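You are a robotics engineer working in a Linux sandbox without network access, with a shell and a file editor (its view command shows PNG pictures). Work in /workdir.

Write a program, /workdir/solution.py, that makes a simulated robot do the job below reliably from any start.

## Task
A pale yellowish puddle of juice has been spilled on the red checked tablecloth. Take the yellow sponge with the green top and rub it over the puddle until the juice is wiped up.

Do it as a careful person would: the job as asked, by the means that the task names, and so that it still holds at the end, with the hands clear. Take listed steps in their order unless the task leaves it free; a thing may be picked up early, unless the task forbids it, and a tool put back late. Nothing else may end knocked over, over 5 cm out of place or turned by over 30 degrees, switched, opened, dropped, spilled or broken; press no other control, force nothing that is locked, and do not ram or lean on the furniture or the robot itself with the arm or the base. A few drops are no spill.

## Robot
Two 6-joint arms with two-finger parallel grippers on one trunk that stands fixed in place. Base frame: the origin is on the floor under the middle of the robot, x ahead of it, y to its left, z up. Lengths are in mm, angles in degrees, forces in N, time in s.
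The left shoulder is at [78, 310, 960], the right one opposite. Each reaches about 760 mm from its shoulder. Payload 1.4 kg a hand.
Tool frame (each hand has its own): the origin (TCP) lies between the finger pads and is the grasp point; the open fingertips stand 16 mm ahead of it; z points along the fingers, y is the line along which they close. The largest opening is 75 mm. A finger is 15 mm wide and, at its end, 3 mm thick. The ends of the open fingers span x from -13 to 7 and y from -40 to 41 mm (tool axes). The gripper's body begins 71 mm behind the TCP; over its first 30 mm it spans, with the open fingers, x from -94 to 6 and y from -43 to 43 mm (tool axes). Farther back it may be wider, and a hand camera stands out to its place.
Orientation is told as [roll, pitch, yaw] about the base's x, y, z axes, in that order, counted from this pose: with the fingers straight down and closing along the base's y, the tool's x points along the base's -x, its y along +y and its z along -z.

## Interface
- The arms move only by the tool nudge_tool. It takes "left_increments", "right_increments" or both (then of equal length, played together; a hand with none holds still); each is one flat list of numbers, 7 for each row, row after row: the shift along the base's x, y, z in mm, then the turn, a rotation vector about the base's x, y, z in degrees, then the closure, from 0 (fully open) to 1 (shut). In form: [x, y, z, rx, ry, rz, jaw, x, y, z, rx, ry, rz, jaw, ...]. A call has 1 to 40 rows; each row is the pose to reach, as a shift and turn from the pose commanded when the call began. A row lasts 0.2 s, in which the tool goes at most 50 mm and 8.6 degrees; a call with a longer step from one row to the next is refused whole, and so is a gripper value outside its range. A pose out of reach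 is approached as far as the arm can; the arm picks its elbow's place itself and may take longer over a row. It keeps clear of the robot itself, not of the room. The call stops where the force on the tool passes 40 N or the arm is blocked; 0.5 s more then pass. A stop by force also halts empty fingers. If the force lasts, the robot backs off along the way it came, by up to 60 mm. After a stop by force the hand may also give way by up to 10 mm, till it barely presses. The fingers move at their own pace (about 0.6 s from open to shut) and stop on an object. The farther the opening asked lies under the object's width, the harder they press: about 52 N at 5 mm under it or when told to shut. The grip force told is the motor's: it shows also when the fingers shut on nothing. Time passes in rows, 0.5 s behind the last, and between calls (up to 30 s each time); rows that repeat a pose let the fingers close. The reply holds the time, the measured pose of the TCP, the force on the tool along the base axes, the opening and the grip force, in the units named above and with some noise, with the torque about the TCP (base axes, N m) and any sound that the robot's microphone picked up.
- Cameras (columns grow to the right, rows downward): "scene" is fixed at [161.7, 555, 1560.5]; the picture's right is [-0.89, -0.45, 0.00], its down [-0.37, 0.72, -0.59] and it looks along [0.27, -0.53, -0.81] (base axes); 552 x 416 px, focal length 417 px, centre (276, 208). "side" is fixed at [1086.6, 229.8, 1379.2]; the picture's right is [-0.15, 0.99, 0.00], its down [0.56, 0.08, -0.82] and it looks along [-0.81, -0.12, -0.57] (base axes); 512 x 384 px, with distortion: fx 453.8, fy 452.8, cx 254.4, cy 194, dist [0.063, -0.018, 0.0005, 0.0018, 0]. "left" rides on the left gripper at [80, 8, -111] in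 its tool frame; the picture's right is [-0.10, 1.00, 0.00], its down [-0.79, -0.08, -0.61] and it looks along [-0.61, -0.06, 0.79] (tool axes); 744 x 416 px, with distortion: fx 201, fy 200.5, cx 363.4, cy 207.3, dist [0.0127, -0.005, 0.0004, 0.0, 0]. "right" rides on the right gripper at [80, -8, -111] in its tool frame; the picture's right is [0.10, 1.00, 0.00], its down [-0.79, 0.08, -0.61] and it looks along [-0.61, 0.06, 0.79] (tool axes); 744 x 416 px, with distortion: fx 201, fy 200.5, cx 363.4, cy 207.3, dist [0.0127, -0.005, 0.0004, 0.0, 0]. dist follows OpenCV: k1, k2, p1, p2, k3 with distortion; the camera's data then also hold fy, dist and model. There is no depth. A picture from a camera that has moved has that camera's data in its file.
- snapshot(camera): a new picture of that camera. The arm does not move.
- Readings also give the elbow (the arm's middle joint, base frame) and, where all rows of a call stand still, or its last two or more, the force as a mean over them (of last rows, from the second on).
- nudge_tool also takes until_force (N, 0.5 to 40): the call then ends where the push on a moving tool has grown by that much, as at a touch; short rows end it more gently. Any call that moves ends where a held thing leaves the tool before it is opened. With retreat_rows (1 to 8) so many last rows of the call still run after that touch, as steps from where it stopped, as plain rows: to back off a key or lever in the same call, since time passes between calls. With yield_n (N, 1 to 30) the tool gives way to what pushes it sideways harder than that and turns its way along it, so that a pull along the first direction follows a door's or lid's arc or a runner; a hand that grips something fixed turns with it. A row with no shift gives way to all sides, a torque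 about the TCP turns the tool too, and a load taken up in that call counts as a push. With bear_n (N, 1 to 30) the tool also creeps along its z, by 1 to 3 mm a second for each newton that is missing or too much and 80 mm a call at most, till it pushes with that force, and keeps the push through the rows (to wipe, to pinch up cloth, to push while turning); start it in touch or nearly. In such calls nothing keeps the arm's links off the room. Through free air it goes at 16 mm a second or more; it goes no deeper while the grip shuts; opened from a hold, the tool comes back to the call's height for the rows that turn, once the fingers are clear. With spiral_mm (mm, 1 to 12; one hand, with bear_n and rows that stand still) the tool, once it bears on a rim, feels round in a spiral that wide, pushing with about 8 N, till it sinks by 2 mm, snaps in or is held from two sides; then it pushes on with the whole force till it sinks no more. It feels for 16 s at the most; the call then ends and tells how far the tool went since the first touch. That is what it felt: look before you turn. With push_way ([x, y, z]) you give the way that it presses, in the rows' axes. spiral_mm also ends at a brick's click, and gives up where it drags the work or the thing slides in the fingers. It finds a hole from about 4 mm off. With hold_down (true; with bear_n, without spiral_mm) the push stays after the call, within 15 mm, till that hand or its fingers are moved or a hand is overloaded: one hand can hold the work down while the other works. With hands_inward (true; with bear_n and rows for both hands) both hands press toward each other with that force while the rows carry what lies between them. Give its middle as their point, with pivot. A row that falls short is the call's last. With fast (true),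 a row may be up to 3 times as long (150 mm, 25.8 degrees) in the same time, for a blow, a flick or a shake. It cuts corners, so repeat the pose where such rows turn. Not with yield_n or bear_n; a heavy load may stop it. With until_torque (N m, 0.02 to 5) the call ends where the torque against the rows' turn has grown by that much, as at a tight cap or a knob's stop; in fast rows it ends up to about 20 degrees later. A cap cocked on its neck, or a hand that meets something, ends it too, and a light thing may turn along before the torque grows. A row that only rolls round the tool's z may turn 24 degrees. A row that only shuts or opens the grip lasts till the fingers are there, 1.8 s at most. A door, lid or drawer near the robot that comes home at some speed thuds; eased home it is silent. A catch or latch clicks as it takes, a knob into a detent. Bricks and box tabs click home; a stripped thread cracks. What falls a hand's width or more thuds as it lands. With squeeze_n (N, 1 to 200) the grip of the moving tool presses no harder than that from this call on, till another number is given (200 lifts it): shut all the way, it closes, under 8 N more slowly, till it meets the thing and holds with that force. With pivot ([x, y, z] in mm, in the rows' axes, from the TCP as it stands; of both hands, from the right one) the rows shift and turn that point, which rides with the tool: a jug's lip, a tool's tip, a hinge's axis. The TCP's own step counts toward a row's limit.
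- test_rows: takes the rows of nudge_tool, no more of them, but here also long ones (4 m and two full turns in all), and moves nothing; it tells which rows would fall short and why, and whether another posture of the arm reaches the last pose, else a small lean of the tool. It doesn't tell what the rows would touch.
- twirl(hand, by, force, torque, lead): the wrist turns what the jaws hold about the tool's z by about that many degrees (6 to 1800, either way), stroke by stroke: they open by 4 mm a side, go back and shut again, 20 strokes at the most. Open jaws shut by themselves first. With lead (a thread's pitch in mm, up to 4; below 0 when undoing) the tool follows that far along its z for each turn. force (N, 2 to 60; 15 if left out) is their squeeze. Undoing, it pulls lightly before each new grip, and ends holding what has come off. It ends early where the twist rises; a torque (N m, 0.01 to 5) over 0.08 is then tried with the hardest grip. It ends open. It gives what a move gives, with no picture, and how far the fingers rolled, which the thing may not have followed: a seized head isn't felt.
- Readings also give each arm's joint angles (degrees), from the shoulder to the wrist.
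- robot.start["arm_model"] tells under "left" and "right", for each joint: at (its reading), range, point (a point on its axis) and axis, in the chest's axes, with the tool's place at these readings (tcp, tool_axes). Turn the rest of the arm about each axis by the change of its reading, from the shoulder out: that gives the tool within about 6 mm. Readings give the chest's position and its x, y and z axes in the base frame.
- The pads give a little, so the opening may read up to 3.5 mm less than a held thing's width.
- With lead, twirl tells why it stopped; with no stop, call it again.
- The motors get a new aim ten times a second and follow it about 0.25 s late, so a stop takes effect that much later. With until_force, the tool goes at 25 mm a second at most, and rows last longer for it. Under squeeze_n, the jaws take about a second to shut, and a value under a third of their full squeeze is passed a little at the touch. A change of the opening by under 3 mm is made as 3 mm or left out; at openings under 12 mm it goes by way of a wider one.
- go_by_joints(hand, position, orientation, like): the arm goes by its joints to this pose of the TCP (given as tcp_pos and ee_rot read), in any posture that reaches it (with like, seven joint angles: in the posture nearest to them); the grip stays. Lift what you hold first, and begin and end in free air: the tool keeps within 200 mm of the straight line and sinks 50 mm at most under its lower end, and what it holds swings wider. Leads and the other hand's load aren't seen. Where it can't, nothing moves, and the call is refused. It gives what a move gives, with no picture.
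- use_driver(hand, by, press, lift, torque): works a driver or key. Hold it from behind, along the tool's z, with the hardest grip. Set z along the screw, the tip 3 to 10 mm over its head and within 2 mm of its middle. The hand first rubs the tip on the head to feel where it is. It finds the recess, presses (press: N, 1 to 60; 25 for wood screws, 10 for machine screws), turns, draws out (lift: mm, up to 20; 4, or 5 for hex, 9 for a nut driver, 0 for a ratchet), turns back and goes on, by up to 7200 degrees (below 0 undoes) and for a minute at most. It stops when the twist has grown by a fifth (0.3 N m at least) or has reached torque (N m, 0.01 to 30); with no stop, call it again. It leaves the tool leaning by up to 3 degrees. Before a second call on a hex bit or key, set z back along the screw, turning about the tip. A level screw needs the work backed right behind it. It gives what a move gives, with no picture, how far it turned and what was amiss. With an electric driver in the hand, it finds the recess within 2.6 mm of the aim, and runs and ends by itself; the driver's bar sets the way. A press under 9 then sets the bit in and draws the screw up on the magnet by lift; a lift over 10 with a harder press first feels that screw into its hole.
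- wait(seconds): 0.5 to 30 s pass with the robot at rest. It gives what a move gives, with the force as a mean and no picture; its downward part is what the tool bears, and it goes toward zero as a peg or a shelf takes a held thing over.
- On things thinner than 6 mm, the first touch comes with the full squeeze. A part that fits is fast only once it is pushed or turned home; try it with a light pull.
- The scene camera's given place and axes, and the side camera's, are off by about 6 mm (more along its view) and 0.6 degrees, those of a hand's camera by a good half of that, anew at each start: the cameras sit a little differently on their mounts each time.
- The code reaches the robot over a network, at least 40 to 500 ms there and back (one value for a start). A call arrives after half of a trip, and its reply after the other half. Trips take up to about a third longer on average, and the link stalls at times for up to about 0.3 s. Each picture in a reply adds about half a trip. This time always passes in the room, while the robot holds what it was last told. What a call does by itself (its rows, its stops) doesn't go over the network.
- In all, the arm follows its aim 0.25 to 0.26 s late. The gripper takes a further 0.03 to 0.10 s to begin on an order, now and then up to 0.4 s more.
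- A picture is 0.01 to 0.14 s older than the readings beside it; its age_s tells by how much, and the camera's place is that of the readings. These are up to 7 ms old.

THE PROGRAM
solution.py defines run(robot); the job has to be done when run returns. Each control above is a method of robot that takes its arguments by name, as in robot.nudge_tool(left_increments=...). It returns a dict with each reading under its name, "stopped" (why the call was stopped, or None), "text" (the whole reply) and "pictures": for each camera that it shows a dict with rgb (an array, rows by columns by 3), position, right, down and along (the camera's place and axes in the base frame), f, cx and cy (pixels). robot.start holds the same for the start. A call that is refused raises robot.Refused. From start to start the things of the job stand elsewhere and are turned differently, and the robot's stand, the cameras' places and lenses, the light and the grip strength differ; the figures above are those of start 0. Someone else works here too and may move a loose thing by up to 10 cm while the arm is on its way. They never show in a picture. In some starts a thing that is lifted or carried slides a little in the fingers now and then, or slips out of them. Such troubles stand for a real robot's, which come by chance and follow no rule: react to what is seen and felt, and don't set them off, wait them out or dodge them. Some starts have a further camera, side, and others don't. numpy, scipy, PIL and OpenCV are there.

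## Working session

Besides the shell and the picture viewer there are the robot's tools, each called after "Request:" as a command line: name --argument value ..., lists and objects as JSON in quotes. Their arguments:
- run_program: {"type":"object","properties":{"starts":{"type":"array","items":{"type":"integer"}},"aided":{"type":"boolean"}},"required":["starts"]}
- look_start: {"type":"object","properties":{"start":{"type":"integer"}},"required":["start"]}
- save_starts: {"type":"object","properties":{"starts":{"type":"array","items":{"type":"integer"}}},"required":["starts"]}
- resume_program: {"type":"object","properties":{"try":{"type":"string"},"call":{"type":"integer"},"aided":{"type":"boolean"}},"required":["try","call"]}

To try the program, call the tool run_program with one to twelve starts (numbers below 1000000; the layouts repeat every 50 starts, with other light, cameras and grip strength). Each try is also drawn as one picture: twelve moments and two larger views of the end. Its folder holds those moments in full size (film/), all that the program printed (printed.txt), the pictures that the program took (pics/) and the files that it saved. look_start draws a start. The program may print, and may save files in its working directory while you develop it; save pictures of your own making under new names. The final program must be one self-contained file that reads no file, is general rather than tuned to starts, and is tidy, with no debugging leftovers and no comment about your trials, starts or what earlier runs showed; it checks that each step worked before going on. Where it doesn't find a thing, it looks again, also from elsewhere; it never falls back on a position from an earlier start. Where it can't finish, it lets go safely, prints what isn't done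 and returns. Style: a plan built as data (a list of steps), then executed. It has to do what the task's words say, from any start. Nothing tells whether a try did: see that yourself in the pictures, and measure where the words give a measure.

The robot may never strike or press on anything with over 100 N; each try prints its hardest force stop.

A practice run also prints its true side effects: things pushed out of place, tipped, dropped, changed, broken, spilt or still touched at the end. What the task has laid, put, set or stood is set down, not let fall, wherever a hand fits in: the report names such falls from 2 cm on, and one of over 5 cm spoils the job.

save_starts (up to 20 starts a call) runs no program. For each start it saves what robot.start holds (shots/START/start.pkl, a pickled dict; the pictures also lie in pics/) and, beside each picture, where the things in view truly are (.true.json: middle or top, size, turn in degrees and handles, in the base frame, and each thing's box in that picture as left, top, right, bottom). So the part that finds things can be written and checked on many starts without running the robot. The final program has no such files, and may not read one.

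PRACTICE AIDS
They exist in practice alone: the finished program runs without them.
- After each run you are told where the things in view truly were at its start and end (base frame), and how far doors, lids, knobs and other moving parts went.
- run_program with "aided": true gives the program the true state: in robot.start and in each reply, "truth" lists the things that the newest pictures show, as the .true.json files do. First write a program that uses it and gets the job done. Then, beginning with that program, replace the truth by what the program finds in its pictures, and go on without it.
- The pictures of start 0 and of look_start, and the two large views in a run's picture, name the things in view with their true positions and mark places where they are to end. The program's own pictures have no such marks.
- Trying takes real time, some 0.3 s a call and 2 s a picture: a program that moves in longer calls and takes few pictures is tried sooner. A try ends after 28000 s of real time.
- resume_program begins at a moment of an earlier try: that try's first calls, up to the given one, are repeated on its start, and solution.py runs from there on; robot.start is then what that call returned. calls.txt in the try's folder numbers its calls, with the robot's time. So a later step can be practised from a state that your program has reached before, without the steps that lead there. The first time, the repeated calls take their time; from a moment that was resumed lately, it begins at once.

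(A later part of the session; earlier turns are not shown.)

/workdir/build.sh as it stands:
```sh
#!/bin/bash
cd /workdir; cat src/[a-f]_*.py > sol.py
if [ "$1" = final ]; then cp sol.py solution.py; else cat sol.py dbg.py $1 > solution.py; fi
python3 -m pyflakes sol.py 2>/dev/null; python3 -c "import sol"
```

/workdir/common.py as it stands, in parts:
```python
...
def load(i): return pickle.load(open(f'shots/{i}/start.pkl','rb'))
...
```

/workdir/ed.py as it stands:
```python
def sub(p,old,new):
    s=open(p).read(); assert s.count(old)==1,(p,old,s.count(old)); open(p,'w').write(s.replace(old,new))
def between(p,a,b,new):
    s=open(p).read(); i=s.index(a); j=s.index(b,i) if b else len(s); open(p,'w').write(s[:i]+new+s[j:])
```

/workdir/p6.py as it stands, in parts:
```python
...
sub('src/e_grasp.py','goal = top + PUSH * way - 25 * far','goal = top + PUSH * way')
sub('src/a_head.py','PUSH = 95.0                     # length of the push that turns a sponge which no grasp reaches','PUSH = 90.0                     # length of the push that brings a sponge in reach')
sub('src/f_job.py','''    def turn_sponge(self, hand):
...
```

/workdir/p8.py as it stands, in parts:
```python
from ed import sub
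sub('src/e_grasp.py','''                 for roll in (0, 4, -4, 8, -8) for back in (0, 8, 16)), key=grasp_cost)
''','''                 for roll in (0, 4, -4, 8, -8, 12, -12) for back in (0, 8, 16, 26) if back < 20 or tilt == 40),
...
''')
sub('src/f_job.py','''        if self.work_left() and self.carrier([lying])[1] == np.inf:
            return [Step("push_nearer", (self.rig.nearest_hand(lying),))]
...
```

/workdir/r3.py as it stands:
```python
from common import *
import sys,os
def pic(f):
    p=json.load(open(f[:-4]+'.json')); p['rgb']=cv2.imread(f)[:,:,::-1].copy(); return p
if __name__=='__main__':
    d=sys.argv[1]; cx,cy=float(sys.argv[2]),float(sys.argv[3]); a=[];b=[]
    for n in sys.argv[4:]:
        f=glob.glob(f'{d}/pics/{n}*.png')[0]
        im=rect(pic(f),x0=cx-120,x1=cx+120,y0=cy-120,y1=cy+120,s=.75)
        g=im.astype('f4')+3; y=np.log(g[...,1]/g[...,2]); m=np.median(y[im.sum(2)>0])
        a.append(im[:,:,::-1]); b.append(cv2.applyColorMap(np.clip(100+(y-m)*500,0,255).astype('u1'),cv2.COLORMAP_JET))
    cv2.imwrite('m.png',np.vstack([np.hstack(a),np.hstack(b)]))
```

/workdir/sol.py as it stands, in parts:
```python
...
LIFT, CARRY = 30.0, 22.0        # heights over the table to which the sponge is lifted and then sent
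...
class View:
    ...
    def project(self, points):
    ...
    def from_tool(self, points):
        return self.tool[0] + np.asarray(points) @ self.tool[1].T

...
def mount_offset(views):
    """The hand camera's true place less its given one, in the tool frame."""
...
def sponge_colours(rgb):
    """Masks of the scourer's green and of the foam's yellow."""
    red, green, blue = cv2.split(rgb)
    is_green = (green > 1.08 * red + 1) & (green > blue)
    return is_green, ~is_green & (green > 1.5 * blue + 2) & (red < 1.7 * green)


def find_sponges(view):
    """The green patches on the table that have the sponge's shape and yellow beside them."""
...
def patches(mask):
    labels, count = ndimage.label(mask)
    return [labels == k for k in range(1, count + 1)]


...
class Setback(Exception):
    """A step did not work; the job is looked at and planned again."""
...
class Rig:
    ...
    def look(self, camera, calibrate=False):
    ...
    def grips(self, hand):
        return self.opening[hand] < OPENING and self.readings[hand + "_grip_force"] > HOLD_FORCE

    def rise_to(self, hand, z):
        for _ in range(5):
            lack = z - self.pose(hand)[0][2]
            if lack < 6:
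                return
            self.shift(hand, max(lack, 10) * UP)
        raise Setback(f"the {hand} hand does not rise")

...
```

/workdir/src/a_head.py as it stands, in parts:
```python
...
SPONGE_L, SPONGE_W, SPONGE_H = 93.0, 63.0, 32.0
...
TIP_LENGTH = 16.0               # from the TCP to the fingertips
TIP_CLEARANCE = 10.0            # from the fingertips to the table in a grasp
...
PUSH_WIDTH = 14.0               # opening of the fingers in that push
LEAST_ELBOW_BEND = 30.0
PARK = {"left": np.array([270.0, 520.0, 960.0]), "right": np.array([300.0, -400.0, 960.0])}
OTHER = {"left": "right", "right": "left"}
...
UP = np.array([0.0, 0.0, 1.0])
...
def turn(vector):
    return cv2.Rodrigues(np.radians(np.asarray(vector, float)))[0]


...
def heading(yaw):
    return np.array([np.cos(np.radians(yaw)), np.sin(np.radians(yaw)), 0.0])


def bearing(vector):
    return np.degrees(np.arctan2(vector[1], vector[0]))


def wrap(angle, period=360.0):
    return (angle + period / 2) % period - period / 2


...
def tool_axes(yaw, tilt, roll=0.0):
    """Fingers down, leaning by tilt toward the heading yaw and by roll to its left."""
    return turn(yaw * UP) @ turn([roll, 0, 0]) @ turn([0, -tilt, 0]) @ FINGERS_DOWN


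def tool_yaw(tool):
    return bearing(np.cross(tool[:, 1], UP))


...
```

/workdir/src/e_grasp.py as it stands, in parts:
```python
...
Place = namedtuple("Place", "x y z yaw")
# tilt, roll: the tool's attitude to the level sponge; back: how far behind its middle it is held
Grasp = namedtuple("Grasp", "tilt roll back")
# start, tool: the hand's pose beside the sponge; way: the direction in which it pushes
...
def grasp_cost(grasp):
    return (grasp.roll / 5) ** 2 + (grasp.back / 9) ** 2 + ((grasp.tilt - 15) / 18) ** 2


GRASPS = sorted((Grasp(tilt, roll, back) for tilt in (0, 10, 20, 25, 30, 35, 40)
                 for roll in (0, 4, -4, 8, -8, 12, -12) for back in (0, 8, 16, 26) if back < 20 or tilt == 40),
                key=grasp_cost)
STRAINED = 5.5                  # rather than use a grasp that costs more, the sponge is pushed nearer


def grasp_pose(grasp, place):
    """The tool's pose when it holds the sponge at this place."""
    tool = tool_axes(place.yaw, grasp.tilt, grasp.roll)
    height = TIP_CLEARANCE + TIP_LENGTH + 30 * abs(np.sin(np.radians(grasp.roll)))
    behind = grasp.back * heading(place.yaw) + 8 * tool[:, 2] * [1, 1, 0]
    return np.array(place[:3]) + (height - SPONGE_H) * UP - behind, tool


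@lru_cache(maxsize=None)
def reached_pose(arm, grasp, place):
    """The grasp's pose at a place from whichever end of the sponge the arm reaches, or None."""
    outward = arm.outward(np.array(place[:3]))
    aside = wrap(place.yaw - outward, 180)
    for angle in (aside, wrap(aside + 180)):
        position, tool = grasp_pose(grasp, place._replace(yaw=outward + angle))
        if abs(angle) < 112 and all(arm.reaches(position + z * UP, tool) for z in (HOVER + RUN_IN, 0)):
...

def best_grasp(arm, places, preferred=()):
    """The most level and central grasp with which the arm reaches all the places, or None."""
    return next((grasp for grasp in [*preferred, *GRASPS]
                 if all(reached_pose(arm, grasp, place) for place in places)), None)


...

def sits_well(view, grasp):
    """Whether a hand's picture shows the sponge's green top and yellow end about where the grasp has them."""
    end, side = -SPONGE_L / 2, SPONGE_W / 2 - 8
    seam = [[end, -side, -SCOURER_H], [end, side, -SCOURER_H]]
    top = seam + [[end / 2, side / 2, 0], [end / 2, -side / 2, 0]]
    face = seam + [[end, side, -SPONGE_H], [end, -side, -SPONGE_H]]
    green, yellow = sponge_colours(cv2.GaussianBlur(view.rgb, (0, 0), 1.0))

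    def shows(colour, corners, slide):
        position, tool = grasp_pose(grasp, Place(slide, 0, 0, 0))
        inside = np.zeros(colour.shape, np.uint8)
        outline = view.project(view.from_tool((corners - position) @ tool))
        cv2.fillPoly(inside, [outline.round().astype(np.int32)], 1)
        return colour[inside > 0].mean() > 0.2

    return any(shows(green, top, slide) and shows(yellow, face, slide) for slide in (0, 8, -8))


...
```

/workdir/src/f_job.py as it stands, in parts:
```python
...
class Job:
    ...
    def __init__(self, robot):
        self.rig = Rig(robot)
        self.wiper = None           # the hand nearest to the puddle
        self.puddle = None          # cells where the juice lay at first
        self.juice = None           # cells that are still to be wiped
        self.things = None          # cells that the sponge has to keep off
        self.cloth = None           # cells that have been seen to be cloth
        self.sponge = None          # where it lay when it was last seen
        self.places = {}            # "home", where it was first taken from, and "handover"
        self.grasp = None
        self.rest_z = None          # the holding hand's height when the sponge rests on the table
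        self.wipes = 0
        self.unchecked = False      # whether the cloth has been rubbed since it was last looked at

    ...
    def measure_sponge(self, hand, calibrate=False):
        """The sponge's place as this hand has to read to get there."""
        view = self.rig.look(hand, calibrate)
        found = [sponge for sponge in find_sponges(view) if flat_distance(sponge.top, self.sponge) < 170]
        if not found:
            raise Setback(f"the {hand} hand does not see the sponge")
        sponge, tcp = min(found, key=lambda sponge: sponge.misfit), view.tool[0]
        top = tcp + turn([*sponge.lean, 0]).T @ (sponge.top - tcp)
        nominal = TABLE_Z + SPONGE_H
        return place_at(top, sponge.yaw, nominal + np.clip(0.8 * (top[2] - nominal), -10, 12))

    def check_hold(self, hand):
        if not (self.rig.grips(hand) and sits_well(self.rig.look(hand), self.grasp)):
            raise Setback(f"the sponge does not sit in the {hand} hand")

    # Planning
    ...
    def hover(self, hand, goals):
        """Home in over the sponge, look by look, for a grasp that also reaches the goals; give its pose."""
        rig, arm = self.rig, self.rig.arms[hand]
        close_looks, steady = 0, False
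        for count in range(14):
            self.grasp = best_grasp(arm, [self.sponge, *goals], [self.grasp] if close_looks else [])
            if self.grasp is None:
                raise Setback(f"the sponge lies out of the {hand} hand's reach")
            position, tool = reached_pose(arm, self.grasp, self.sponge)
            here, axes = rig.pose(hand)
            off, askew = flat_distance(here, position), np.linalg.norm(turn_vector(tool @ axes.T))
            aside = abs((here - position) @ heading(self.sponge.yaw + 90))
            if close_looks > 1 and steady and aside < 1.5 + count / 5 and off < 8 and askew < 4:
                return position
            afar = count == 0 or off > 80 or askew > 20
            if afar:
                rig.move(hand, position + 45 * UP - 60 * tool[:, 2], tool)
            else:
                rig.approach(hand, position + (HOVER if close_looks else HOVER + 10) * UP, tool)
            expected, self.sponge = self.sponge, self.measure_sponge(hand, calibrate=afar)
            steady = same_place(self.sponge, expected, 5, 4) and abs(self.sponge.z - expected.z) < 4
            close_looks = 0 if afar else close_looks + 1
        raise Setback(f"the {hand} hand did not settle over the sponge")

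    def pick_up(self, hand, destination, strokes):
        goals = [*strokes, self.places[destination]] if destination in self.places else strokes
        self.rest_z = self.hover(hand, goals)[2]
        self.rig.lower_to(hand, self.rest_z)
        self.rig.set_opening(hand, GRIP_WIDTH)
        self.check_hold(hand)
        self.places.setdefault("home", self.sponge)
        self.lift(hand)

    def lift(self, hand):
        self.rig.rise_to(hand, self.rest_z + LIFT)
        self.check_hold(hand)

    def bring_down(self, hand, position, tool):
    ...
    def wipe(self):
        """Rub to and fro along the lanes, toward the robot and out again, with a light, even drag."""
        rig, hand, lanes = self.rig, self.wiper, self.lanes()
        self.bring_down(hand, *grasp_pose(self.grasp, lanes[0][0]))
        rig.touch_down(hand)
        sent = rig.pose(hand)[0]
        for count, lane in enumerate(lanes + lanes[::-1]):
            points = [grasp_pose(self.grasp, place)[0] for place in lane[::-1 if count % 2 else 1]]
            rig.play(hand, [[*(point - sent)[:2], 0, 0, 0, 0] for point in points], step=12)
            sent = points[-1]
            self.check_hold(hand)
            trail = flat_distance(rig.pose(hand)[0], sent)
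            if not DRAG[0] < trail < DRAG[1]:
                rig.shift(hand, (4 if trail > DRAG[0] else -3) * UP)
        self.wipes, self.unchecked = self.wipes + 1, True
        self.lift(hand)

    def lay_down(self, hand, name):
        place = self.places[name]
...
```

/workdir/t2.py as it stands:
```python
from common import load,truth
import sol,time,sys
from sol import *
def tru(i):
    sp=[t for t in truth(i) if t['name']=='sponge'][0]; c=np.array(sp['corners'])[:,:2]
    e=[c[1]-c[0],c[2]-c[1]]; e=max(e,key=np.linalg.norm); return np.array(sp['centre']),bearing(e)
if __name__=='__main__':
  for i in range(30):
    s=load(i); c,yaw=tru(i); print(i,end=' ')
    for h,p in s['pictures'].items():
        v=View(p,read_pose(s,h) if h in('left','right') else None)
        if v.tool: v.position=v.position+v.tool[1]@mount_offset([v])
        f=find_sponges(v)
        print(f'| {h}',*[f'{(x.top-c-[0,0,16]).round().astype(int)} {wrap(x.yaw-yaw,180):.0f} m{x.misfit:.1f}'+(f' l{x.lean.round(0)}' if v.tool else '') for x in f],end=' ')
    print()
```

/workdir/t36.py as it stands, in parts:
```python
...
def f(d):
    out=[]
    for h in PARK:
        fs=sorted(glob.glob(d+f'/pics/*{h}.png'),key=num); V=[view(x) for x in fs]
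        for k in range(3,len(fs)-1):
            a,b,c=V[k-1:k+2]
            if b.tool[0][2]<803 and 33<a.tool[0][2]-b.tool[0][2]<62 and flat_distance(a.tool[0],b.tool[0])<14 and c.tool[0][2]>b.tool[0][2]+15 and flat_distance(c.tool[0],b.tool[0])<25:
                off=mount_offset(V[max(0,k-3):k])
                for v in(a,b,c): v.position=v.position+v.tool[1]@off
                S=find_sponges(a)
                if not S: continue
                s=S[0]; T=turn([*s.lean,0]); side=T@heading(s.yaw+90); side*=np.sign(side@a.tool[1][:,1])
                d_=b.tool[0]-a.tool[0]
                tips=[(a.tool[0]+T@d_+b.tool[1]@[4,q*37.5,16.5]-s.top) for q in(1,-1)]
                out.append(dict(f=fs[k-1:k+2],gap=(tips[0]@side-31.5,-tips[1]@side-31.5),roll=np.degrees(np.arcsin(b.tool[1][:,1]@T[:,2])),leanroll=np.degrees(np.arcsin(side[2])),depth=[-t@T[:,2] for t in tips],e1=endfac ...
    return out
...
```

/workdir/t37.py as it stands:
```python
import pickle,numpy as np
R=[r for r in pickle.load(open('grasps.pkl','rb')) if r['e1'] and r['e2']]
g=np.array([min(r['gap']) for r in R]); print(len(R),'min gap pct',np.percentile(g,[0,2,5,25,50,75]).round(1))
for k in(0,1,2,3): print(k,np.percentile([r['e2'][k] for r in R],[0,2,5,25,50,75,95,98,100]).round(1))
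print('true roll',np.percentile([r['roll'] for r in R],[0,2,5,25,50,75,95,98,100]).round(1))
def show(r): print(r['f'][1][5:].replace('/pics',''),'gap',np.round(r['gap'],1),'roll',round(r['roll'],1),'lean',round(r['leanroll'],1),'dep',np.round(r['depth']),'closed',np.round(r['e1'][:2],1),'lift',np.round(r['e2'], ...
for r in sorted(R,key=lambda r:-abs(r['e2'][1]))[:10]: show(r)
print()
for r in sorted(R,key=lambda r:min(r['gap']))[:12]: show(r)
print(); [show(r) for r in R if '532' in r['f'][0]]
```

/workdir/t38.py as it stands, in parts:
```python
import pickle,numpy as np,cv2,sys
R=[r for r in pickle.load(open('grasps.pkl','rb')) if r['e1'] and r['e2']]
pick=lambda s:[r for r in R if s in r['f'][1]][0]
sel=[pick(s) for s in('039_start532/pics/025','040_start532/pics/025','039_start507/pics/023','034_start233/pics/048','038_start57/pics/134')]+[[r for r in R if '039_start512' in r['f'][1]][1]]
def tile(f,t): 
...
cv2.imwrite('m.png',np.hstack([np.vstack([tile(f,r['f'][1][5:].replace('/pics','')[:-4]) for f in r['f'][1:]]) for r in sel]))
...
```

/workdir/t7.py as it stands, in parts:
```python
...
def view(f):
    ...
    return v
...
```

```bash
cd /workdir && python3 t37.py; python3 t38.py; cat t7.py | head -30; sed -n 1,60p runs/040_start532/trace.txt | cut -c1-220
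```

```text
228 min gap pct [0.1 1.6 2.2 4.  4.9 5.4]
0 [-3.3 -2.8 -2.1 -1.1  1.1  2.1  3.7  4.4  5.4]
1 [-16.8  -7.4  -3.6  -1.2   0.    1.6   9.7  12.7  14.2]
2 [40.3 47.9 49.6 53.9 56.4 58.5 62.4 64.2 68.7]
3 [-42.9 -40.8 -39.9 -35.5 -32.  -27.4 -22.9 -21.6 -16.2]
true roll [-11.2  -9.9  -7.6  -1.2   0.3   1.6   4.3   6.7  12.3]
039_start532/025_right.png gap [8.5 2.9] roll -7.3 lean 4.5 dep [24. 15.] closed [ 0.8 -6.5] lift [ -1.7 -16.8  61.5 -27.6]
017_start7/023_left.png gap [ 0.8 10. ] roll -10.2 lean 1.7 dep [26. 13.] closed [ 1.9 12.1] lift [  2.   14.2  55.1 -20.2]
039_start507/132_left.png gap [2.8 8.1] roll -9.8 lean 1.8 dep [23. 11.] closed [ 2. 12.] lift [  2.1  13.9  57.  -23.4]
020_start567807/025_left.png gap [1.6 9.2] roll -10.1 lean 1.9 dep [24. 11.] closed [ 3.  12.2] lift [  3.2  13.6  47.9 -19.7]
039_start507/023_left.png gap [1.2 9.7] roll -9.9 lean 1.8 dep [22.  9.] closed [ 2.3 11.8] lift [  2.2  13.2  55.5 -24.6]
038_start24/023_left.png gap [1.8 8.9] roll -10.7 lean -1.7 dep [23.  9.] closed [ 3.2 10.4] lift [  3.6  13.1  57.9 -32. ]
038_start57/134_right.png gap [7.8 3.7] roll 7.0 lean 1.1 dep [13. 23.] closed [ -3.2 -11.7] lift [ -3.2 -12.5  40.3 -16.2]
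038_start24/134_left.png gap [4.3 6.3] roll -11.2 lean -0.5 dep [22.  8.] closed [ 3.5 11. ] lift [  3.7  12.3  59.  -33.1]
021_start7/118_left.png gap [2.7 8.3] roll -9.3 lean 1.3 dep [21.  9.] closed [ 1.9 10.2] lift [  2.   11.9  54.3 -25.5]
021_start7/022_left.png gap [1.7 9.2] roll -10.0 lean 1.7 dep [19.  6.] closed [ 1.8 11.3] lift [  1.4  11.6  53.8 -26.6]

034_start233/048_left.png gap [ 0.1 11.3] roll -7.4 lean -2.2 dep [23. 14.] closed [5.3 7.6] lift [  5.4   8.3  51.8 -35.5]
017_start7/023_left.png gap [ 0.8 10. ] roll -10.2 lean 1.7 dep [26. 13.] closed [ 1.9 12.1] lift [  2.   14.2  55.1 -20.2]
039_start507/023_left.png gap [1.2 9.7] roll -9.9 lean 1.8 dep [22.  9.] closed [ 2.3 11.8] lift [  2.2  13.2  55.5 -24.6]
020_start223424/026_left.png gap [ 1.3 10.1] roll -7.2 lean -1.3 dep [19. 10.] closed [3.4 9.6] lift [  3.1  10.1  58.6 -30. ]
020_start567807/056_right.png gap [10.2  1.6] roll 4.9 lean 0.5 dep [18. 24.] closed [-1.4 -5.7] lift [ -0.4  -5.5  65.3 -29.8]
020_start567807/025_left.png gap [1.6 9.2] roll -10.1 lean 1.9 dep [24. 11.] closed [ 3.  12.2] lift [  3.2  13.6  47.9 -19.7]
021_start7/022_left.png gap [1.7 9.2] roll -10.0 lean 1.7 dep [19.  6.] closed [ 1.8 11.3] lift [  1.4  11.6  53.8 -26.6]
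037_start33/048_left.png gap [ 1.8 10.2] roll 0.1 lean -1.6 dep [23. 23.] closed [3.2 1.7] lift [  3.1   1.8  54.6 -35.2]
038_start24/023_left.png gap [1.8 8.9] roll -10.7 lean -1.7 dep [23.  9.] closed [ 3.2 10.4] lift [  3.6  13.1  57.9 -32. ]
021_start9/023_left.png gap [10.2  1.8] roll -0.6 lean 0.7 dep [23. 23.] closed [1.4 0.5] lift [  1.8   0.9  54.6 -34. ]
038_start7/059_right.png gap [10.1  1.8] roll 2.2 lean 2.6 dep [20. 23.] closed [-3.6 -4. ] lift [ -3.3  -4.   56.4 -28.8]
035_start133/051_left.png gap [2.1 9.8] roll -2.3 lean -2.9 dep [25. 22.] closed [3.7 4.2] lift [  2.7   3.8  53.8 -34.1]

039_start532/025_right.png gap [8.5 2.9] roll -7.3 lean 4.5 dep [24. 15.] closed [ 0.8 -6.5] lift [ -1.7 -16.8  61.5 -27.6]
040_start532/109_left.png gap [5.1 6.9] roll -0.7 lean 1.0 dep [23. 22.] closed [1.9 0.6] lift [  2.9   1.2  49.4 -37. ]
040_start532/025_right.png gap [5.2 6.1] roll -8.0 lean 4.6 dep [23. 13.] closed [1.  5.3] lift [ -1.8  -1.2  59.8 -35. ]
[-25.6  -3.8  -1.6  -1.1  -0.2   0.3   1.    2.    3.7   4.5   8.3]
runs/039_start532/pics/025_right.png -25.6 -7.3 [8.5 2.9] [24. 15.]
runs/040_start532/pics/025_right.png -10.8 -8.0 [5.2 6.1] [23. 13.]
runs/038_start33/pics/131_left.png 8.3 12.3 [4.7 5.6] [ 9. 25.]
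runs/034_start283/pics/182_left.png 5.4 8.9 [4.8 6.3] [13. 25.]
runs/039_start535/pics/022_left.png 4.7 5.2 [6.7 5. ] [19. 26.]
runs/038_start57/pics/134_right.png -4.2 7.0 [7.8 3.7] [13. 23.]
runs/034_start283/pics/082_left.png 4.1 6.1 [6.4 5.2] [20. 28.]
runs/030_start35/pics/023_left.png 4.1 4.2 [5.5 6.3] [20. 25.]
# rectified views + tint + specks for the checks of a run
from r3 import *
import sol,re
from sol import *
def view(f):
    p=pic(f); v=View(p)
    if f.endswith(('right.png','left.png')):
        h=f[:-4].split('_')[-1]; off=np.array([80,8 if h=='left' else -8,-111.]); s=1 if h=='left' else -1
        A=np.array([[-.10*s,1,0],[-.79,-.08*s,-.61],[-.61,-.06*s,.79]]); R=turn(turn_vector(v.axes.T@A)); v.tool=(v.position-R@off,R)
    return v
def tiles(f,c,W=150):
    v=view(f); T=TableMap(v)
    i,j=((np.array(c)-GRID[0,0,:2])/CELL).astype(int); w=W//2; sl=np.s_[max(i-w,0):max(i-w,0)+2*w,j-w:j+w]
    im=cv2.remap(v.rgb,v.project(GRID).astype('f4'),None,1)[sl].clip(0,255).astype('u1')[:,:,::-1].copy()
    t=cv2.applyColorMap(np.clip(100+T.tint[sl]*1000,0,255).astype('u1'),cv2.COLORMAP_JET); t[~T.seen[sl]]=0
    m=im//2; m[T.marks[sl]]=(0,0,255); m[T.specks[sl]]=(0,255,255); m[T.sponge[sl]]=(0,255,0)
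    o=cv2.resize(np.vstack([x[::-1,::-1] for x in(im,t,m)]),None,fx=1.4,fy=1.4); cv2.putText(o,f.split('/')[1][3:]+' '+f.split('/')[-1][:-4],(2,12),0,.45,(255,255,255)); return o
def checks(d):
    fs=sorted(glob.glob(d+'/pics/*.png')); out=[]
    calls=[l.split() for l in open(d+'/calls.txt')]
    for k,f in enumerate(fs):
        if f.endswith('right.png') and k>3:
            v=view(f)
            if abs(v.tool[0][2]-868)<22 and v.tool[0][1]<-45 and abs(bearing(v.tool[0]-[60,-300,0])-tool_yaw(v.tool[1]))<4: out.append(k)
    return fs,out
def centre(d):
    return eval(re.search(r'find_puddle -> \(\d+, (\[.*?\])',open(d+'/trace.txt').read()).group(1))[:2]
if __name__=='__main__':
    rows=[]
    for d in sys.argv[1:]:
[0.0] withdraw left ->  @[293.4, 158.7, 985.7] [-0.4, 0.0, 0.0] F[-0.8, -0.3, 0.2] g75.1/0.1 
[3.2] move left [270.0, 520.0, 960.0] .. ->  @[268.4, 520.9, 959.2] [0.2, 0.4, 0.1] F[-3.2, -4.6, -1.7] g75.1/0.0 
[3.2] withdraw right ->  @[254.0, -97.5, 1004.6] [0.2, 0.1, -0.1] F[0.1, -0.3, 0.0] g75.1/0.0 
[5.7] move right [300.0, -400.0, 960.0] .. ->  @[297.5, -398.4, 959.6] [-0.2, 0.5, -0.2] F[-3.6, 2.8, -2.0] g75.1/0.0 
[10.3] move right [506.4, -57.9, 865.0] .. ->  @[508.9, -58.8, 867.5] [0.6, -20.8, 28.4] F[-9.0, -5.1, -1.9] g75.1/0.0 
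[10.3] withdraw right ->  @[508.9, -58.8, 867.5] [0.6, -20.8, 28.4] F[-9.0, -5.1, -1.9] g75.1/0.0 
[14.0] move right [300.0, -400.0, 960.0] .. ->  @[299.0, -398.6, 953.2] [0.1, 1.0, 0.4] F[-2.1, 1.5, -2.8] g75.1/0.0 
[14.0] find_puddle -> (16428, [527.0, -53.0, 760.0])  
[14.0] find_sponge -> P(491,84,792.0,-78)  
[14.0] plan -> park(left) pick_up(right,home,[P(511,-147,792.0,14)]) wipe() lay_down(right,home) check_cloth() park(left) park(right)  
[20.1] move right [495.7, 45.2, 882.1] .. ->  @[498.8, 39.9, 890.4] [-5.8, -35.4, 104.9] F[-11.3, -7.4, -1.9] g75.1/0.1 
[20.1] measure_sponge right -> P(486,79,792.6,-80)  
   stroke [483.4, 79.8, 843.8] [-4.8, -30.1, 102.5] [-0.4, -0.1, 1.8] 75.1 0.1
[24.0] approach right [486.6, 74.9, 840.7] .. ->  @[483.4, 79.8, 843.8] [-4.8, -30.1, 102.5] F[-0.4, -0.1, 1.8] g75.1/0.1 
[24.0] measure_sponge right -> P(486,73,792.3,-81)  
   stroke [488.2, 69.6, 834.5] [-4.9, -30.4, 101.6] [-0.1, 0.6, 1.4] 75.1 0.1
[26.6] approach right [486.4, 69.1, 830.4] .. ->  @[488.2, 69.6, 834.5] [-4.9, -30.4, 101.6] F[-0.1, 0.6, 1.4] g75.1/0.1 
[26.6] measure_sponge right -> P(486,73,791.9,-81)  
[31.1] lower_to right 788.0 ->  @[486.9, 71.8, 788.9] [-4.5, -31.0, 101.6] F[-0.2, 0.5, 4.1] g75.1/0.0 
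[32.2] set_opening right 36.0 ->  @[485.7, 71.8, 788.2] [-4.2, -31.3, 101.6] F[-0.4, 0.7, 5.1] g37.4/7.2 
[32.2] check_hold right ->  @[485.7, 71.8, 788.2] [-4.2, -31.3, 101.6] F[-0.4, 0.7, 5.1] g37.4/7.2 0 Grasp(tilt=30, roll=-4, back=0) 
[35.5] check_hold right ->  @[482.1, 66.7, 818.0] [-2.0, -29.8, 100.3] F[-5.0, -2.7, -2.6] g37.1/6.1 0 Grasp(tilt=30, roll=-4, back=0) 
[35.5] pick_up right home [P(511,-147,792.0,14)] ->   
[39.4] move right [538.0, 33.1, 810.0] .. ->  @[543.9, 32.4, 828.4] [-6.3, -30.4, 17.1] F[-8.7, -7.4, -0.4] g37.1/5.9 
[39.4] check_hold right ->  @[543.9, 32.4, 828.4] [-6.3, -30.4, 17.1] F[-8.7, -7.4, -0.4] g37.1/5.9 0 Grasp(tilt=30, roll=-4, back=0) 
   stroke [538.1, 37.5, 813.7] [-4.8, -30.4, 15.9] [3.5, 4.5, 1.4] 37.1 5.7
[41.9] approach right [538.0, 33.1, 808.0] .. ->  @[538.1, 37.5, 813.7] [-4.8, -30.4, 15.9] F[3.5, 4.5, 1.4] g37.1/5.7 
   stroke [537.6, 32.8, 803.6] [-4.1, -30.1, 16.1] [6.2, 3.5, 1.4] 37.1 6.1
[44.1] approach right [538.0, 33.1, 802.0] .. ->  @[537.6, 32.8, 803.6] [-4.1, -30.1, 16.1] F[6.2, 3.5, 1.4] g37.1/6.1 
[44.1] check_hold right ->  @[537.6, 32.8, 803.6] [-4.1, -30.1, 16.1] F[6.2, 3.5, 1.4] g37.1/6.1 0 Grasp(tilt=30, roll=-4, back=0) 
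[45.6] lower_to right 792.0 ->  @[537.4, 32.8, 793.2] [-4.2, -29.9, 16.2] F[-7.5, -5.1, 3.3] g37.1/5.5 
[49.1] touch_down right ->  @[539.6, 33.2, 788.7] [-4.4, -30.1, 16.4] F[-9.0, -6.4, 3.8] g37.1/6.4 
   stroke [579.4, -100.8, 787.5] [0.2, -32.9, 16.3] [7.6, 7.4, 0.6] 37.1 6.9
[53.6] check_hold right ->  @[579.4, -100.8, 787.5] [0.2, -32.9, 16.3] F[7.6, 7.4, 0.6] g37.1/6.9 0 Grasp(tilt=30, roll=-4, back=0) 
   stroke [529.8, 2.4, 789.3] [-8.8, -31.3, 16.4] [-5.0, -9.2, 3.4] 37.1 6.5
[58.5] check_hold right ->  @[529.8, 2.4, 789.3] [-8.8, -31.3, 16.4] F[-5.0, -9.2, 3.4] g37.1/6.5 0 Grasp(tilt=30, roll=-4, back=0) 
   stroke [538.2, -112.5, 786.5] [0.2, -33.0, 16.1] [5.4, 6.9, 1.1] 37.1 7.1
[63.5] check_hold right ->  @[538.2, -112.5, 786.5] [0.2, -33.0, 16.1] F[5.4, 6.9, 1.1] g37.1/7.1 0 Grasp(tilt=30, roll=-4, back=0) 
   stroke [491.5, -12.8, 788.8] [-10.9, -30.9, 16.9] [-5.1, -10.1, 4.7] 37.1 5.4
[68.7] check_hold right ->  @[491.5, -12.8, 788.8] [-10.9, -30.9, 16.9] F[-5.1, -10.1, 4.7] g37.1/5.4 0 Grasp(tilt=30, roll=-4, back=0) 
   stroke [514.1, -119.6, 787.9] [0.5, -32.6, 16.0] [4.9, 8.3, -0.4] 37.1 6.5
[74.3] check_hold right ->  @[514.1, -119.6, 787.9] [0.5, -32.6, 16.0] F[4.9, 8.3, -0.4] g37.1/6.5 0 Grasp(tilt=30, roll=-4, back=0) 
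   stroke [504.5, -9.9, 792.4] [-10.6, -30.6, 17.0] [-7.2, -12.6, 4.5] 36.8 5.6
[79.5] check_hold right ->  @[504.5, -9.9, 792.4] [-10.6, -30.6, 17.0] F[-7.2, -12.6, 4.5] g36.8/5.6 0 Grasp(tilt=30, roll=-4, back=0) 
   stroke [558.7, -111.1, 791.5] [-0.1, -31.9, 16.1] [4.0, 5.3, 1.4] 36.8 5.2
[85.4] check_hold right ->  @[558.7, -111.1, 791.5] [-0.1, -31.9, 16.1] F[4.0, 5.3, 1.4] g36.8/5.2 0 Grasp(tilt=30, roll=-4, back=0) 
   stroke [549.9, 8.2, 796.0] [-8.6, -30.6, 16.5] [-6.6, -9.6, 2.8] 36.8 4.9
[90.3] check_hold right ->  @[549.9, 8.2, 796.0] [-8.6, -30.6, 16.5] F[-6.6, -9.6, 2.8] g36.8/4.9 0 Grasp(tilt=30, roll=-4, back=0) 
[92.6] check_hold right ->  @[536.9, 26.1, 814.5] [-5.5, -28.6, 16.8] F[-4.2, -3.7, -1.7] g36.8/4.1 0 Grasp(tilt=30, roll=-4, back=0) 
[92.6] wipe ->   
[96.5] move right [486.2, 69.4, 810.0] .. ->  @[486.6, 70.7, 817.7] [-4.0, -30.1, 100.5] F[-9.6, -6.3, 0.2] g36.8/5.1 
[96.5] check_hold right ->  @[486.6, 70.7, 817.7] [-4.0, -30.1, 100.5] F[-9.6, -6.3, 0.2] g36.8/5.1 0 Grasp(tilt=30, roll=-4, back=0) 
   stroke [484.6, 75.2, 813.8] [-5.1, -30.2, 102.3] [1.8, 1.6, 3.0] 36.8 4.9
[99.0] approach right [486.2, 69.4, 808.0] .. ->  @[484.6, 75.2, 813.8] [-5.1, -30.2, 102.3] F[1.8, 1.6, 3.0] g36.8/4.9 
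   stroke [487.9, 68.6, 802.8] [-4.8, -29.9, 101.4] [5.5, 4.8, 0.8] 36.8 5.0
[101.4] approach right [486.2, 69.4, 802.0] .. ->  @[487.9, 68.6, 802.8] [-4.8, -29.9, 101.4] F[5.5, 4.8, 0.8] g36.8/5.0 
[101.4] check_hold right ->  @[487.9, 68.6, 802.8] [-4.8, -29.9, 101.4] F[5.5, 4.8, 0.8] g36.8/5.0 0 Grasp(tilt=30, roll=-4, back=0) 
[104.0] lower_to right 792.0 ->  @[490.7, 69.8, 795.9] [-5.7, -30.4, 101.7] F[0.9, 1.2, 3.9] g36.8/5.3 
[108.4] set_opening right 75.0 ->  @[488.8, 68.8, 798.4] [-4.9, -30.3, 101.4] F[-0.2, 1.3, 0.2] g74.8/0.0 
   stroke [494.4, 4.1, 782.3] [-3.5, -29.9, 101.0] [6.8, 3.8, -1.2] 74.8 0.1
```

```bash
cd /workdir && cat t32.py; grep -h "check_hold" runs/0[23]*/trace.txt | grep -o "check_hold [a-z]* \|Grasp(.*)" | paste - - | sort | uniq -c | sort -rn | head -40; nproc
```

```text
from t2 import *
import sol, multiprocessing as mp, copy, collections
from sol import *
def job(i):
    class R:
        start=load(i)
        def snapshot(s,camera): return {'pictures':{camera:s.start['pictures'][camera]}}
    j=Job(R()); j.rig.park=lambda h:None
    j.look_down_on=lambda c: [TableMap(j.rig.look('side'))]
    j.survey(); j.looks=lambda: iter([]); return j
def f(i):
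    try: j=job(i)
    except Exception as e: return [f'{i} skip {e!r}'],collections.Counter()
    rng=np.random.default_rng(i); out=[]; C=collections.Counter(); pud=GRID[j.puddle].mean(0)
    for k in range(22):
        P=place_at((rng.uniform(400,650) if k%2 else rng.uniform(570,650),pud[1]+rng.uniform(110,520)),rng.uniform(-90,90))
        j.sponge=P; j.places={}
        p=j.plan(); lying=P; ok=True
        if p[0].action=='push_nearer':
            C['push']+=1
            if abs(P.yaw)<55 or p[0].arguments[0]=='right': out.append(f'{i} odd push {np.round(P)} {p[0].arguments[0]} {p[0].arguments[1].start.round()} {p[0].arguments[1].way.round(2)}')
            continue
        for s in p:
            if s.action=='pick_up':
                ok&=best_grasp(j.rig.arms[s.arguments[0]],[lying,*s.arguments[2],j.places.get(s.arguments[1],P)]) is not None
            if s.action=='lay_down': lying=j.places.get(s.arguments[1],P)
        C['ok' if ok else 'bad']+=1
        if not ok: out.append(f"{i} pud {pud[:2].round()} BAD {np.round(P)} ho {np.round(j.places.get('handover',0))} {[s.arguments[0] for s in p if s.action=='pick_up']}")
    return out,C
if __name__=='__main__':
    T=collections.Counter()
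    for o,C in mp.Pool(2).imap(f,[0,5,7,9,12,14,21,24,25,27]):
        for l in o: print(l,flush=True)
        T+=C
    print(T)
    350 check_hold right 	Grasp(tilt=35, roll=0, back=0)
    272 check_hold right 	Grasp(tilt=40, roll=0, back=0)
     99 check_hold left 	Grasp(tilt=20, roll=0, back=0)
     96 check_hold left 	Grasp(tilt=10, roll=0, back=0)
     92 check_hold right 	Grasp(tilt=25, roll=0, back=0)
     75 check_hold right 	Grasp(tilt=35, roll=4, back=0)
     56 check_hold left 	Grasp(tilt=25, roll=0, back=0)
     45 check_hold right 	Grasp(tilt=30, roll=0, back=0)
     45 check_hold right 	Grasp(tilt=20, roll=0, back=0)
     22 check_hold right 	Grasp(tilt=40, roll=4, back=0)
     17 check_hold right 	Grasp(tilt=40, roll=0, back=8)
     16 check_hold left 	Grasp(tilt=35, roll=0, back=0)
     12 check_hold left 	Grasp(tilt=40, roll=-8, back=8)
     12 check_hold left 	Grasp(tilt=25, roll=-4, back=0)
     12 check_hold left 	Grasp(tilt=20, roll=-8, back=0)
      8 check_hold right 	Grasp(tilt=40, roll=8, back=26)
      8 check_hold right 	Grasp(tilt=40, roll=12, back=16)
      8 check_hold left 	Grasp(tilt=40, roll=8, back=0)
      8 check_hold left 	Grasp(tilt=35, roll=-8, back=0)
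      8 check_hold left 	Grasp(tilt=30, roll=0, back=0)
      8 check_hold left 	Grasp(tilt=30, roll=-8, back=0)
      8 check_hold left 	Grasp(tilt=30, roll=-12, back=0)
      8 check_hold left 	Grasp(tilt=10, roll=8, back=0)
      8 check_hold left 	Grasp(tilt=10, roll=12, back=0)
      8 check_hold left 	Grasp(tilt=10, roll=-8, back=0)
      4 check_hold right 	Grasp(tilt=40, roll=-8, back=0)
      4 check_hold left 	Grasp(tilt=40, roll=4, back=0)
      4 check_hold left 	Grasp(tilt=40, roll=-8, back=16)
      4 check_hold left 	Grasp(tilt=35, roll=8, back=0)
      4 check_hold left 	Grasp(tilt=35, roll=-4, back=0)
      4 check_hold left 	Grasp(tilt=30, roll=-4, back=0)
      4 check_hold left 	Grasp(tilt=20, roll=-4, back=0)
      4 check_hold left 	Grasp(tilt=10, roll=-4, back=0)
2
```

```bash
cd /workdir && cp -r src src_c3 && cat > p9.py <<'EOF'
from ed import sub
E='src/e_grasp.py'; F='src/f_job.py'
sub(E,'''# tilt, roll: the tool's attitude to the level sponge; back: how far behind its middle it is held
Grasp = namedtuple("Grasp", "tilt roll back")''','''# tilt, roll: the tool's attitude to the level sponge; back: how far behind its middle it is held;
# lean: how much of the roll does not show in the readings
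Grasp = namedtuple("Grasp", "tilt roll back lean", defaults=[0])''')
sub(E,'''(grasp.roll / 5) ** 2''','''(grasp.roll / 3) ** 2''')
sub(E,'''GRASPS = sorted((Grasp(tilt, roll, back) for tilt in (0, 10, 20, 25, 30, 35, 40)
                 for roll in (0, 4, -4, 8, -8, 12, -12) for back in (0, 8, 16, 26) if back < 20 or tilt == 40),
                key=grasp_cost)
STRAINED = 5.5                  # rather than use a grasp that costs more, the sponge is pushed nearer
''','''@lru_cache(maxsize=None)
def grasps(lean):
    """The grasps of a hand with this lean, the most level and central first."""
    choices = product((0, 10, 20, 25, 30, 35, 40), (0, 4, -4, 8, -8, 12, -12), (0, 8, 16, 26))
    return sorted((Grasp(tilt, roll + lean, back, lean) for tilt, roll, back in choices
                   if back < 20 or tilt == 40), key=grasp_cost)
''')
sub('src/a_head.py','''LEAST_ELBOW_BEND = 30.0
''','''STRAINED = 10.0                 # rather than use a grasp that costs more, the sponge is pushed nearer
LOPSIDED = 9.0                  # a sponge that rolls farther in the pinch may spring out of it
LEAST_ELBOW_BEND = 30.0
''')
sub(E,'''    """The tool's pose when it holds the sponge at this place."""
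    tool = tool_axes(place.yaw, grasp.tilt, grasp.roll)
    height = TIP_CLEARANCE + TIP_LENGTH + 30 * abs(np.sin(np.radians(grasp.roll)))
    behind = grasp.back * heading(place.yaw) + 8 * tool[:, 2] * [1, 1, 0]
    return np.array(place[:3]) + (height - SPONGE_H) * UP - behind, tool
''','''    """The tool's pose when it holds the sponge at this place, with the fingertips evenly on both sides."""
    ahead, aside, _ = tool_axes(0, grasp.tilt, grasp.roll)[:, 2]
    height = TIP_CLEARANCE + TIP_LENGTH + 30 * abs(np.sin(np.radians(grasp.roll)))
    offset = turn(place.yaw * UP) @ [-grasp.back - 8 * ahead, -TIP_LENGTH * aside, height - SPONGE_H]
    return place[:3] + offset, tool_axes(place.yaw, grasp.tilt, grasp.roll - grasp.lean)
''')
sub(E,'''def best_grasp(arm, places, preferred=()):
    """The most level and central grasp with which the arm reaches all the places, or None."""
    return next((grasp for grasp in [*preferred, *GRASPS]
''','''def best_grasp(arm, places, lean=0, preferred=()):
    """The most level and central grasp with which the arm reaches all the places, or None."""
    return next((grasp for grasp in [*preferred, *grasps(lean)]
''')
sub(E,'''def sits_well(view, grasp):
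''','''def held_pixels(view, grasp, points):
    """Where a hand's picture shows these points, given in the axes of the sponge that it holds."""
    position, tool = grasp_pose(grasp._replace(lean=0), Place(0, 0, 0, 0))
    return view.project(view.from_tool((points - position) @ tool))


def roll_in_pinch(view, grasp):
    """By how much the held sponge's yellow end is rolled from where the grasp has it."""
    plane = np.stack(np.meshgrid([-SPONGE_L / 2], np.arange(-46, 47), np.arange(-55, 15)), -1)[:, 0]
    pixels = held_pixels(view, grasp, plane).astype(np.float32)
    rgb = cv2.remap(cv2.GaussianBlur(view.rgb, (0, 0), 1.0), pixels, None, cv2.INTER_LINEAR)
    foam = sponge_colours(rgb)[1] & (rgb[..., 1] > 1.8 * rgb[..., 2])
    face = max(patches(ndimage.binary_opening(foam, iterations=3)), key=np.sum, default=None)
    if face is None:
        return np.inf
    return wrap(bearing(np.linalg.eigh(np.cov(plane[face][:, 1:].T))[1][:, -1]), 180)


def sits_well(view, grasp):
''')
sub(E,'''        position, tool = grasp_pose(grasp, Place(slide, 0, 0, 0))
        inside = np.zeros(colour.shape, np.uint8)
        outline = view.project(view.from_tool((corners - position) @ tool))
''','''        inside = np.zeros(colour.shape, np.uint8)
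        outline = held_pixels(view, grasp, np.add(corners, [slide, 0, 0]))
''')
EOF
python3 p9.py && ./build.sh && cat > t39.py <<'EOF'
# evaluate roll_in_pinch on stored grasps
from t7 import *
import pickle, multiprocessing as mp
num=lambda f:int(f.split('/')[-1].split('_')[0])
def f(r):
    h=r['f'][0][:-4].split('_')[-1]; d=r['f'][0].split('/pics')[0]
    fs=sorted(glob.glob(d+f'/pics/*{h}.png'),key=num); k=fs.index(r['f'][1])
    off=mount_offset([view(x) for x in fs[max(0,k-3):k]])
    a,b,c=V=[view(x) for x in r['f']]
    for v in V: v.position=v.position+v.tool[1]@off
    s=find_sponges(a)[0]; T=turn([*s.lean,0])
    yaw=tool_yaw(b.tool[1]); z=b.tool[1][:,2]; tilt=np.degrees(np.arctan2(z@heading(yaw),-z[2]))
    back=(T.T@(s.top-a.tool[0])-(b.tool[0]-a.tool[0]))@heading(yaw)-8*np.sin(np.radians(tilt))
    g=Grasp(tilt,r['roll'],8*round(back/8))
    # lean in the earlier looks
    leans=[]
    for x in fs[k-3:k]:
        v=view(x); v.position=v.position+v.tool[1]@off; S=find_sponges(v)
        leans.append(-S[0].lean@heading(tool_yaw(v.tool[1]))[:2] if S else np.nan)
    return r['f'][1],g,roll_in_pinch(b,g),roll_in_pinch(c,g),leans
if __name__=='__main__':
    R=pickle.load(open('grasps.pkl','rb')); O=mp.Pool(2).map(f,R); pickle.dump(O,open('rolls.pkl','wb'))
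    P=[0,1,2,5,25,50,75,95,98,99,100]
    print(len(O)); print(np.percentile([o[2] for o in O],P).round(1)); print(np.percentile([o[3] for o in O],P).round(1))
    for o in sorted(O,key=lambda o:-max(abs(o[2]),abs(o[3])))[:12]: print(o[0],np.round(o[1],1),round(o[2],1),round(o[3],1))
    L=np.array([o[4] for o in O]); print('lean',np.nanpercentile(L[:,2],P).round(1)); print('afar-last',np.nanpercentile(L[:,0]-L[:,2],P).round(1)); print('prev-last',np.nanpercentile(L[:,1]-L[:,2],P).round(1))
EOF
time python3 t39.py
```

```text
229
[-16.8  -3.3  -2.7  -1.7  -0.4   0.3   1.7   3.    3.4   3.8   5.9]
[-29.   -6.3  -3.2  -1.9  -0.5   0.2   1.5   3.8   4.8   5.1   6.3]
runs/039_start532/pics/025_right.png [31.2 -7.3  0.   0. ] -16.8 -29.0
runs/040_start532/pics/025_right.png [31.5 -8.   0.   0. ] -1.4 -10.2
runs/038_start57/pics/134_right.png [41.  7. 24.  0.] -4.8 -7.3
runs/038_start24/pics/023_left.png [ 30.9 -10.7   0.    0. ] 3.2 6.3
runs/034_start133/pics/110_left.png [10.1 -5.8  0.   0. ] 5.9 4.9
runs/039_start507/pics/132_left.png [41.1 -9.8  8.   0. ] 2.8 5.6
runs/038_start24/pics/134_left.png [ 30.8 -11.2   0.    0. ] 2.5 5.1
runs/017_start7/pics/023_left.png [ 41.2 -10.2   0.    0. ] 2.7 5.0
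runs/020_start223424/pics/135_left.png [36.  -7.4  0.   0. ] 3.1 4.8
runs/020_start567807/pics/025_left.png [ 40.7 -10.1  16.    0. ] 3.3 4.7
runs/020_start223424/pics/026_left.png [36.1 -7.2 -8.   0. ] 3.9 4.7
runs/020_start678910/pics/022_left.png [10.1 -1.5  0.   0. ] 4.5 2.5
lean [-5.2 -4.6 -4.1 -3.2 -0.8  0.6  1.6  3.   3.8  4.1  5.3]
afar-last [-1.5 -1.  -0.8 -0.7 -0.2 -0.   0.2  0.6  0.7  1.4  3.4]
prev-last [-0.8 -0.5 -0.3 -0.3 -0.1 -0.   0.1  0.4  0.5  0.5  0.6]
real	2m33.534s
user	4m32.035s
sys	0m25.655s
```

```bash
cd /workdir && cat > p10.py <<'EOF'
from ed import sub
F='src/f_job.py'
sub(F,'''        self.grasp = None
''','''        self.lean = 0               # the roll, beyond its reading, of the hand that last looked at it
        self.grasp = None
''')
sub(F,'''        sponge, tcp = min(found, key=lambda sponge: sponge.misfit), view.tool[0]
''','''        sponge, (tcp, tool) = min(found, key=lambda sponge: sponge.misfit), view.tool
        self.lean = round(np.clip(-sponge.lean @ heading(tool_yaw(tool))[:2], -6, 6))
''')
sub(F,'''    def check_hold(self, hand):
        if not (self.rig.grips(hand) and sits_well(self.rig.look(hand), self.grasp)):
            raise Setback(f"the sponge does not sit in the {hand} hand")
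''','''    def check_hold(self, hand, fresh=False):
        """Make sure that the sponge is between the fingers and, in a fresh grasp, that it is level."""
        view = self.rig.look(hand)
        if not (self.rig.grips(hand) and sits_well(view, self.grasp)):
            raise Setback(f"the sponge does not sit in the {hand} hand")
        if fresh and abs(roll_in_pinch(view, self.grasp)) > LOPSIDED:
            raise Setback(f"the sponge sits lopsided in the {hand} hand")
''')
sub(F,'''            self.grasp = best_grasp(arm, [self.sponge, *goals], [self.grasp] if close_looks else [])
''','''            kept = [self.grasp] if close_looks else []
            self.grasp = best_grasp(arm, [self.sponge, *goals], self.lean if count else 0, kept)
''')
sub(F,'''        self.check_hold(hand)
        self.places.setdefault("home", self.sponge)
        self.lift(hand)

    def lift(self, hand):
        self.rig.rise_to(hand, self.rest_z + LIFT)
        self.check_hold(hand)
''','''        self.places.setdefault("home", self.sponge)
        self.check_hold(hand, fresh=True)
        self.rig.rise_to(hand, self.rest_z + LIFT)
        self.check_hold(hand, fresh=True)
''')
sub(F,'''        self.wipes, self.unchecked = self.wipes + 1, True
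        self.lift(hand)
''','''        self.wipes, self.unchecked = self.wipes + 1, True
        rig.rise_to(hand, self.rest_z + LIFT)
        self.check_hold(hand)
''')
EOF
python3 p10.py; cat >> dbg.py <<'EOF'
_rip=roll_in_pinch
def roll_in_pinch(view,grasp):
    r=_rip(view,grasp); print('   ROLL',round(r,1),grasp,file=_log,flush=True); return r
EOF
./build.sh; grep -n "setdefault" -B6 -A4 src/f_job.py
```

```text
271-
272-    def pick_up(self, hand, destination, strokes):
273-        goals = [*strokes, self.places[destination]] if destination in self.places else strokes
274-        self.rest_z = self.hover(hand, goals)[2]
275-        self.rig.lower_to(hand, self.rest_z)
276-        self.rig.set_opening(hand, GRIP_WIDTH)
277:        self.places.setdefault("home", self.sponge)
278-        self.check_hold(hand, fresh=True)
279-        self.rig.rise_to(hand, self.rest_z + LIFT)
280-        self.check_hold(hand, fresh=True)
281-
```

```bash
cd /workdir && python3 - <<'EOF'
from ed import sub
sub('src/f_job.py','''        self.places.setdefault("home", self.sponge)
        self.check_hold(hand, fresh=True)
''','''        self.check_hold(hand, fresh=True)
        self.places.setdefault("home", self.sponge)
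''')
EOF
./build.sh
```

```text
(no output)
```

Request:
run_program --starts '[532,582,507,574]'

```text
start 532: the program ran to its end; ended at 205 s after 128 calls; force stops 0; side effects: none; picture: runs/041_start532/film.png
truly, at the start (base frame, mm): sponge middle [486.0, 86.0, 776.0]
truly, at the end (base frame, mm): sponge middle [477.0, 93.0, 776.0]; white lid middle [705.0, -335.0, 875.0], turned -90.0 degrees; empty jar middle [705.0, -335.0, 819.0], turned -90.0 degrees
Done: the juice is wiped up and the sponge is laid down

start 582: the program ran to its end; ended at 153 s after 75 calls; force stops 0; side effects: none; picture: runs/041_start582/film.png
truly, at the start (base frame, mm): sponge middle [486.0, 86.0, 776.0]; chilli middle [708.0, -85.0, 763.0], turned -89.0 degrees; chilli middle [709.0, -51.0, 764.0], turned -90.0 degrees; turmeric root middle [709.0, -184.0, 768.0], turned -90.0 degrees; chilli middle [709.0, -23.0, 763.0], turned -95.0 degrees; turmeric root middle [698.0, -231.0, 768.0], turned -90.0 degrees; chilli middle [708.0, 16.0, 763.0], turned -93.0 degrees
truly, at the end (base frame, mm): sponge middle [483.0, 85.0, 776.0]; white lid middle [705.0, -335.0, 875.0], turned -90.0 degrees; empty jar middle [705.0, -335.0, 819.0], turned -90.0 degrees
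Done: the juice is wiped up and the sponge is laid down

start 507: the program ran to its end; ended at 195 s after 128 calls; force stops 0; side effects: none; picture: runs/041_start507/film.png
truly, at the start (base frame, mm): sponge middle [642.0, 13.0, 776.0]
truly, at the end (base frame, mm): sponge middle [639.0, 12.0, 776.0]
Done: the juice is wiped up and the sponge is laid down

start 574: the program ran to its end; ended at 205 s after 130 calls; force stops 0; side effects: none; picture: runs/041_start574/film.png
truly, at the start (base frame, mm): sponge middle [629.0, 237.0, 776.0]
truly, at the end (base frame, mm): sponge middle [626.0, 234.0, 776.0]
Done: the juice is wiped up and the sponge is laid down
```

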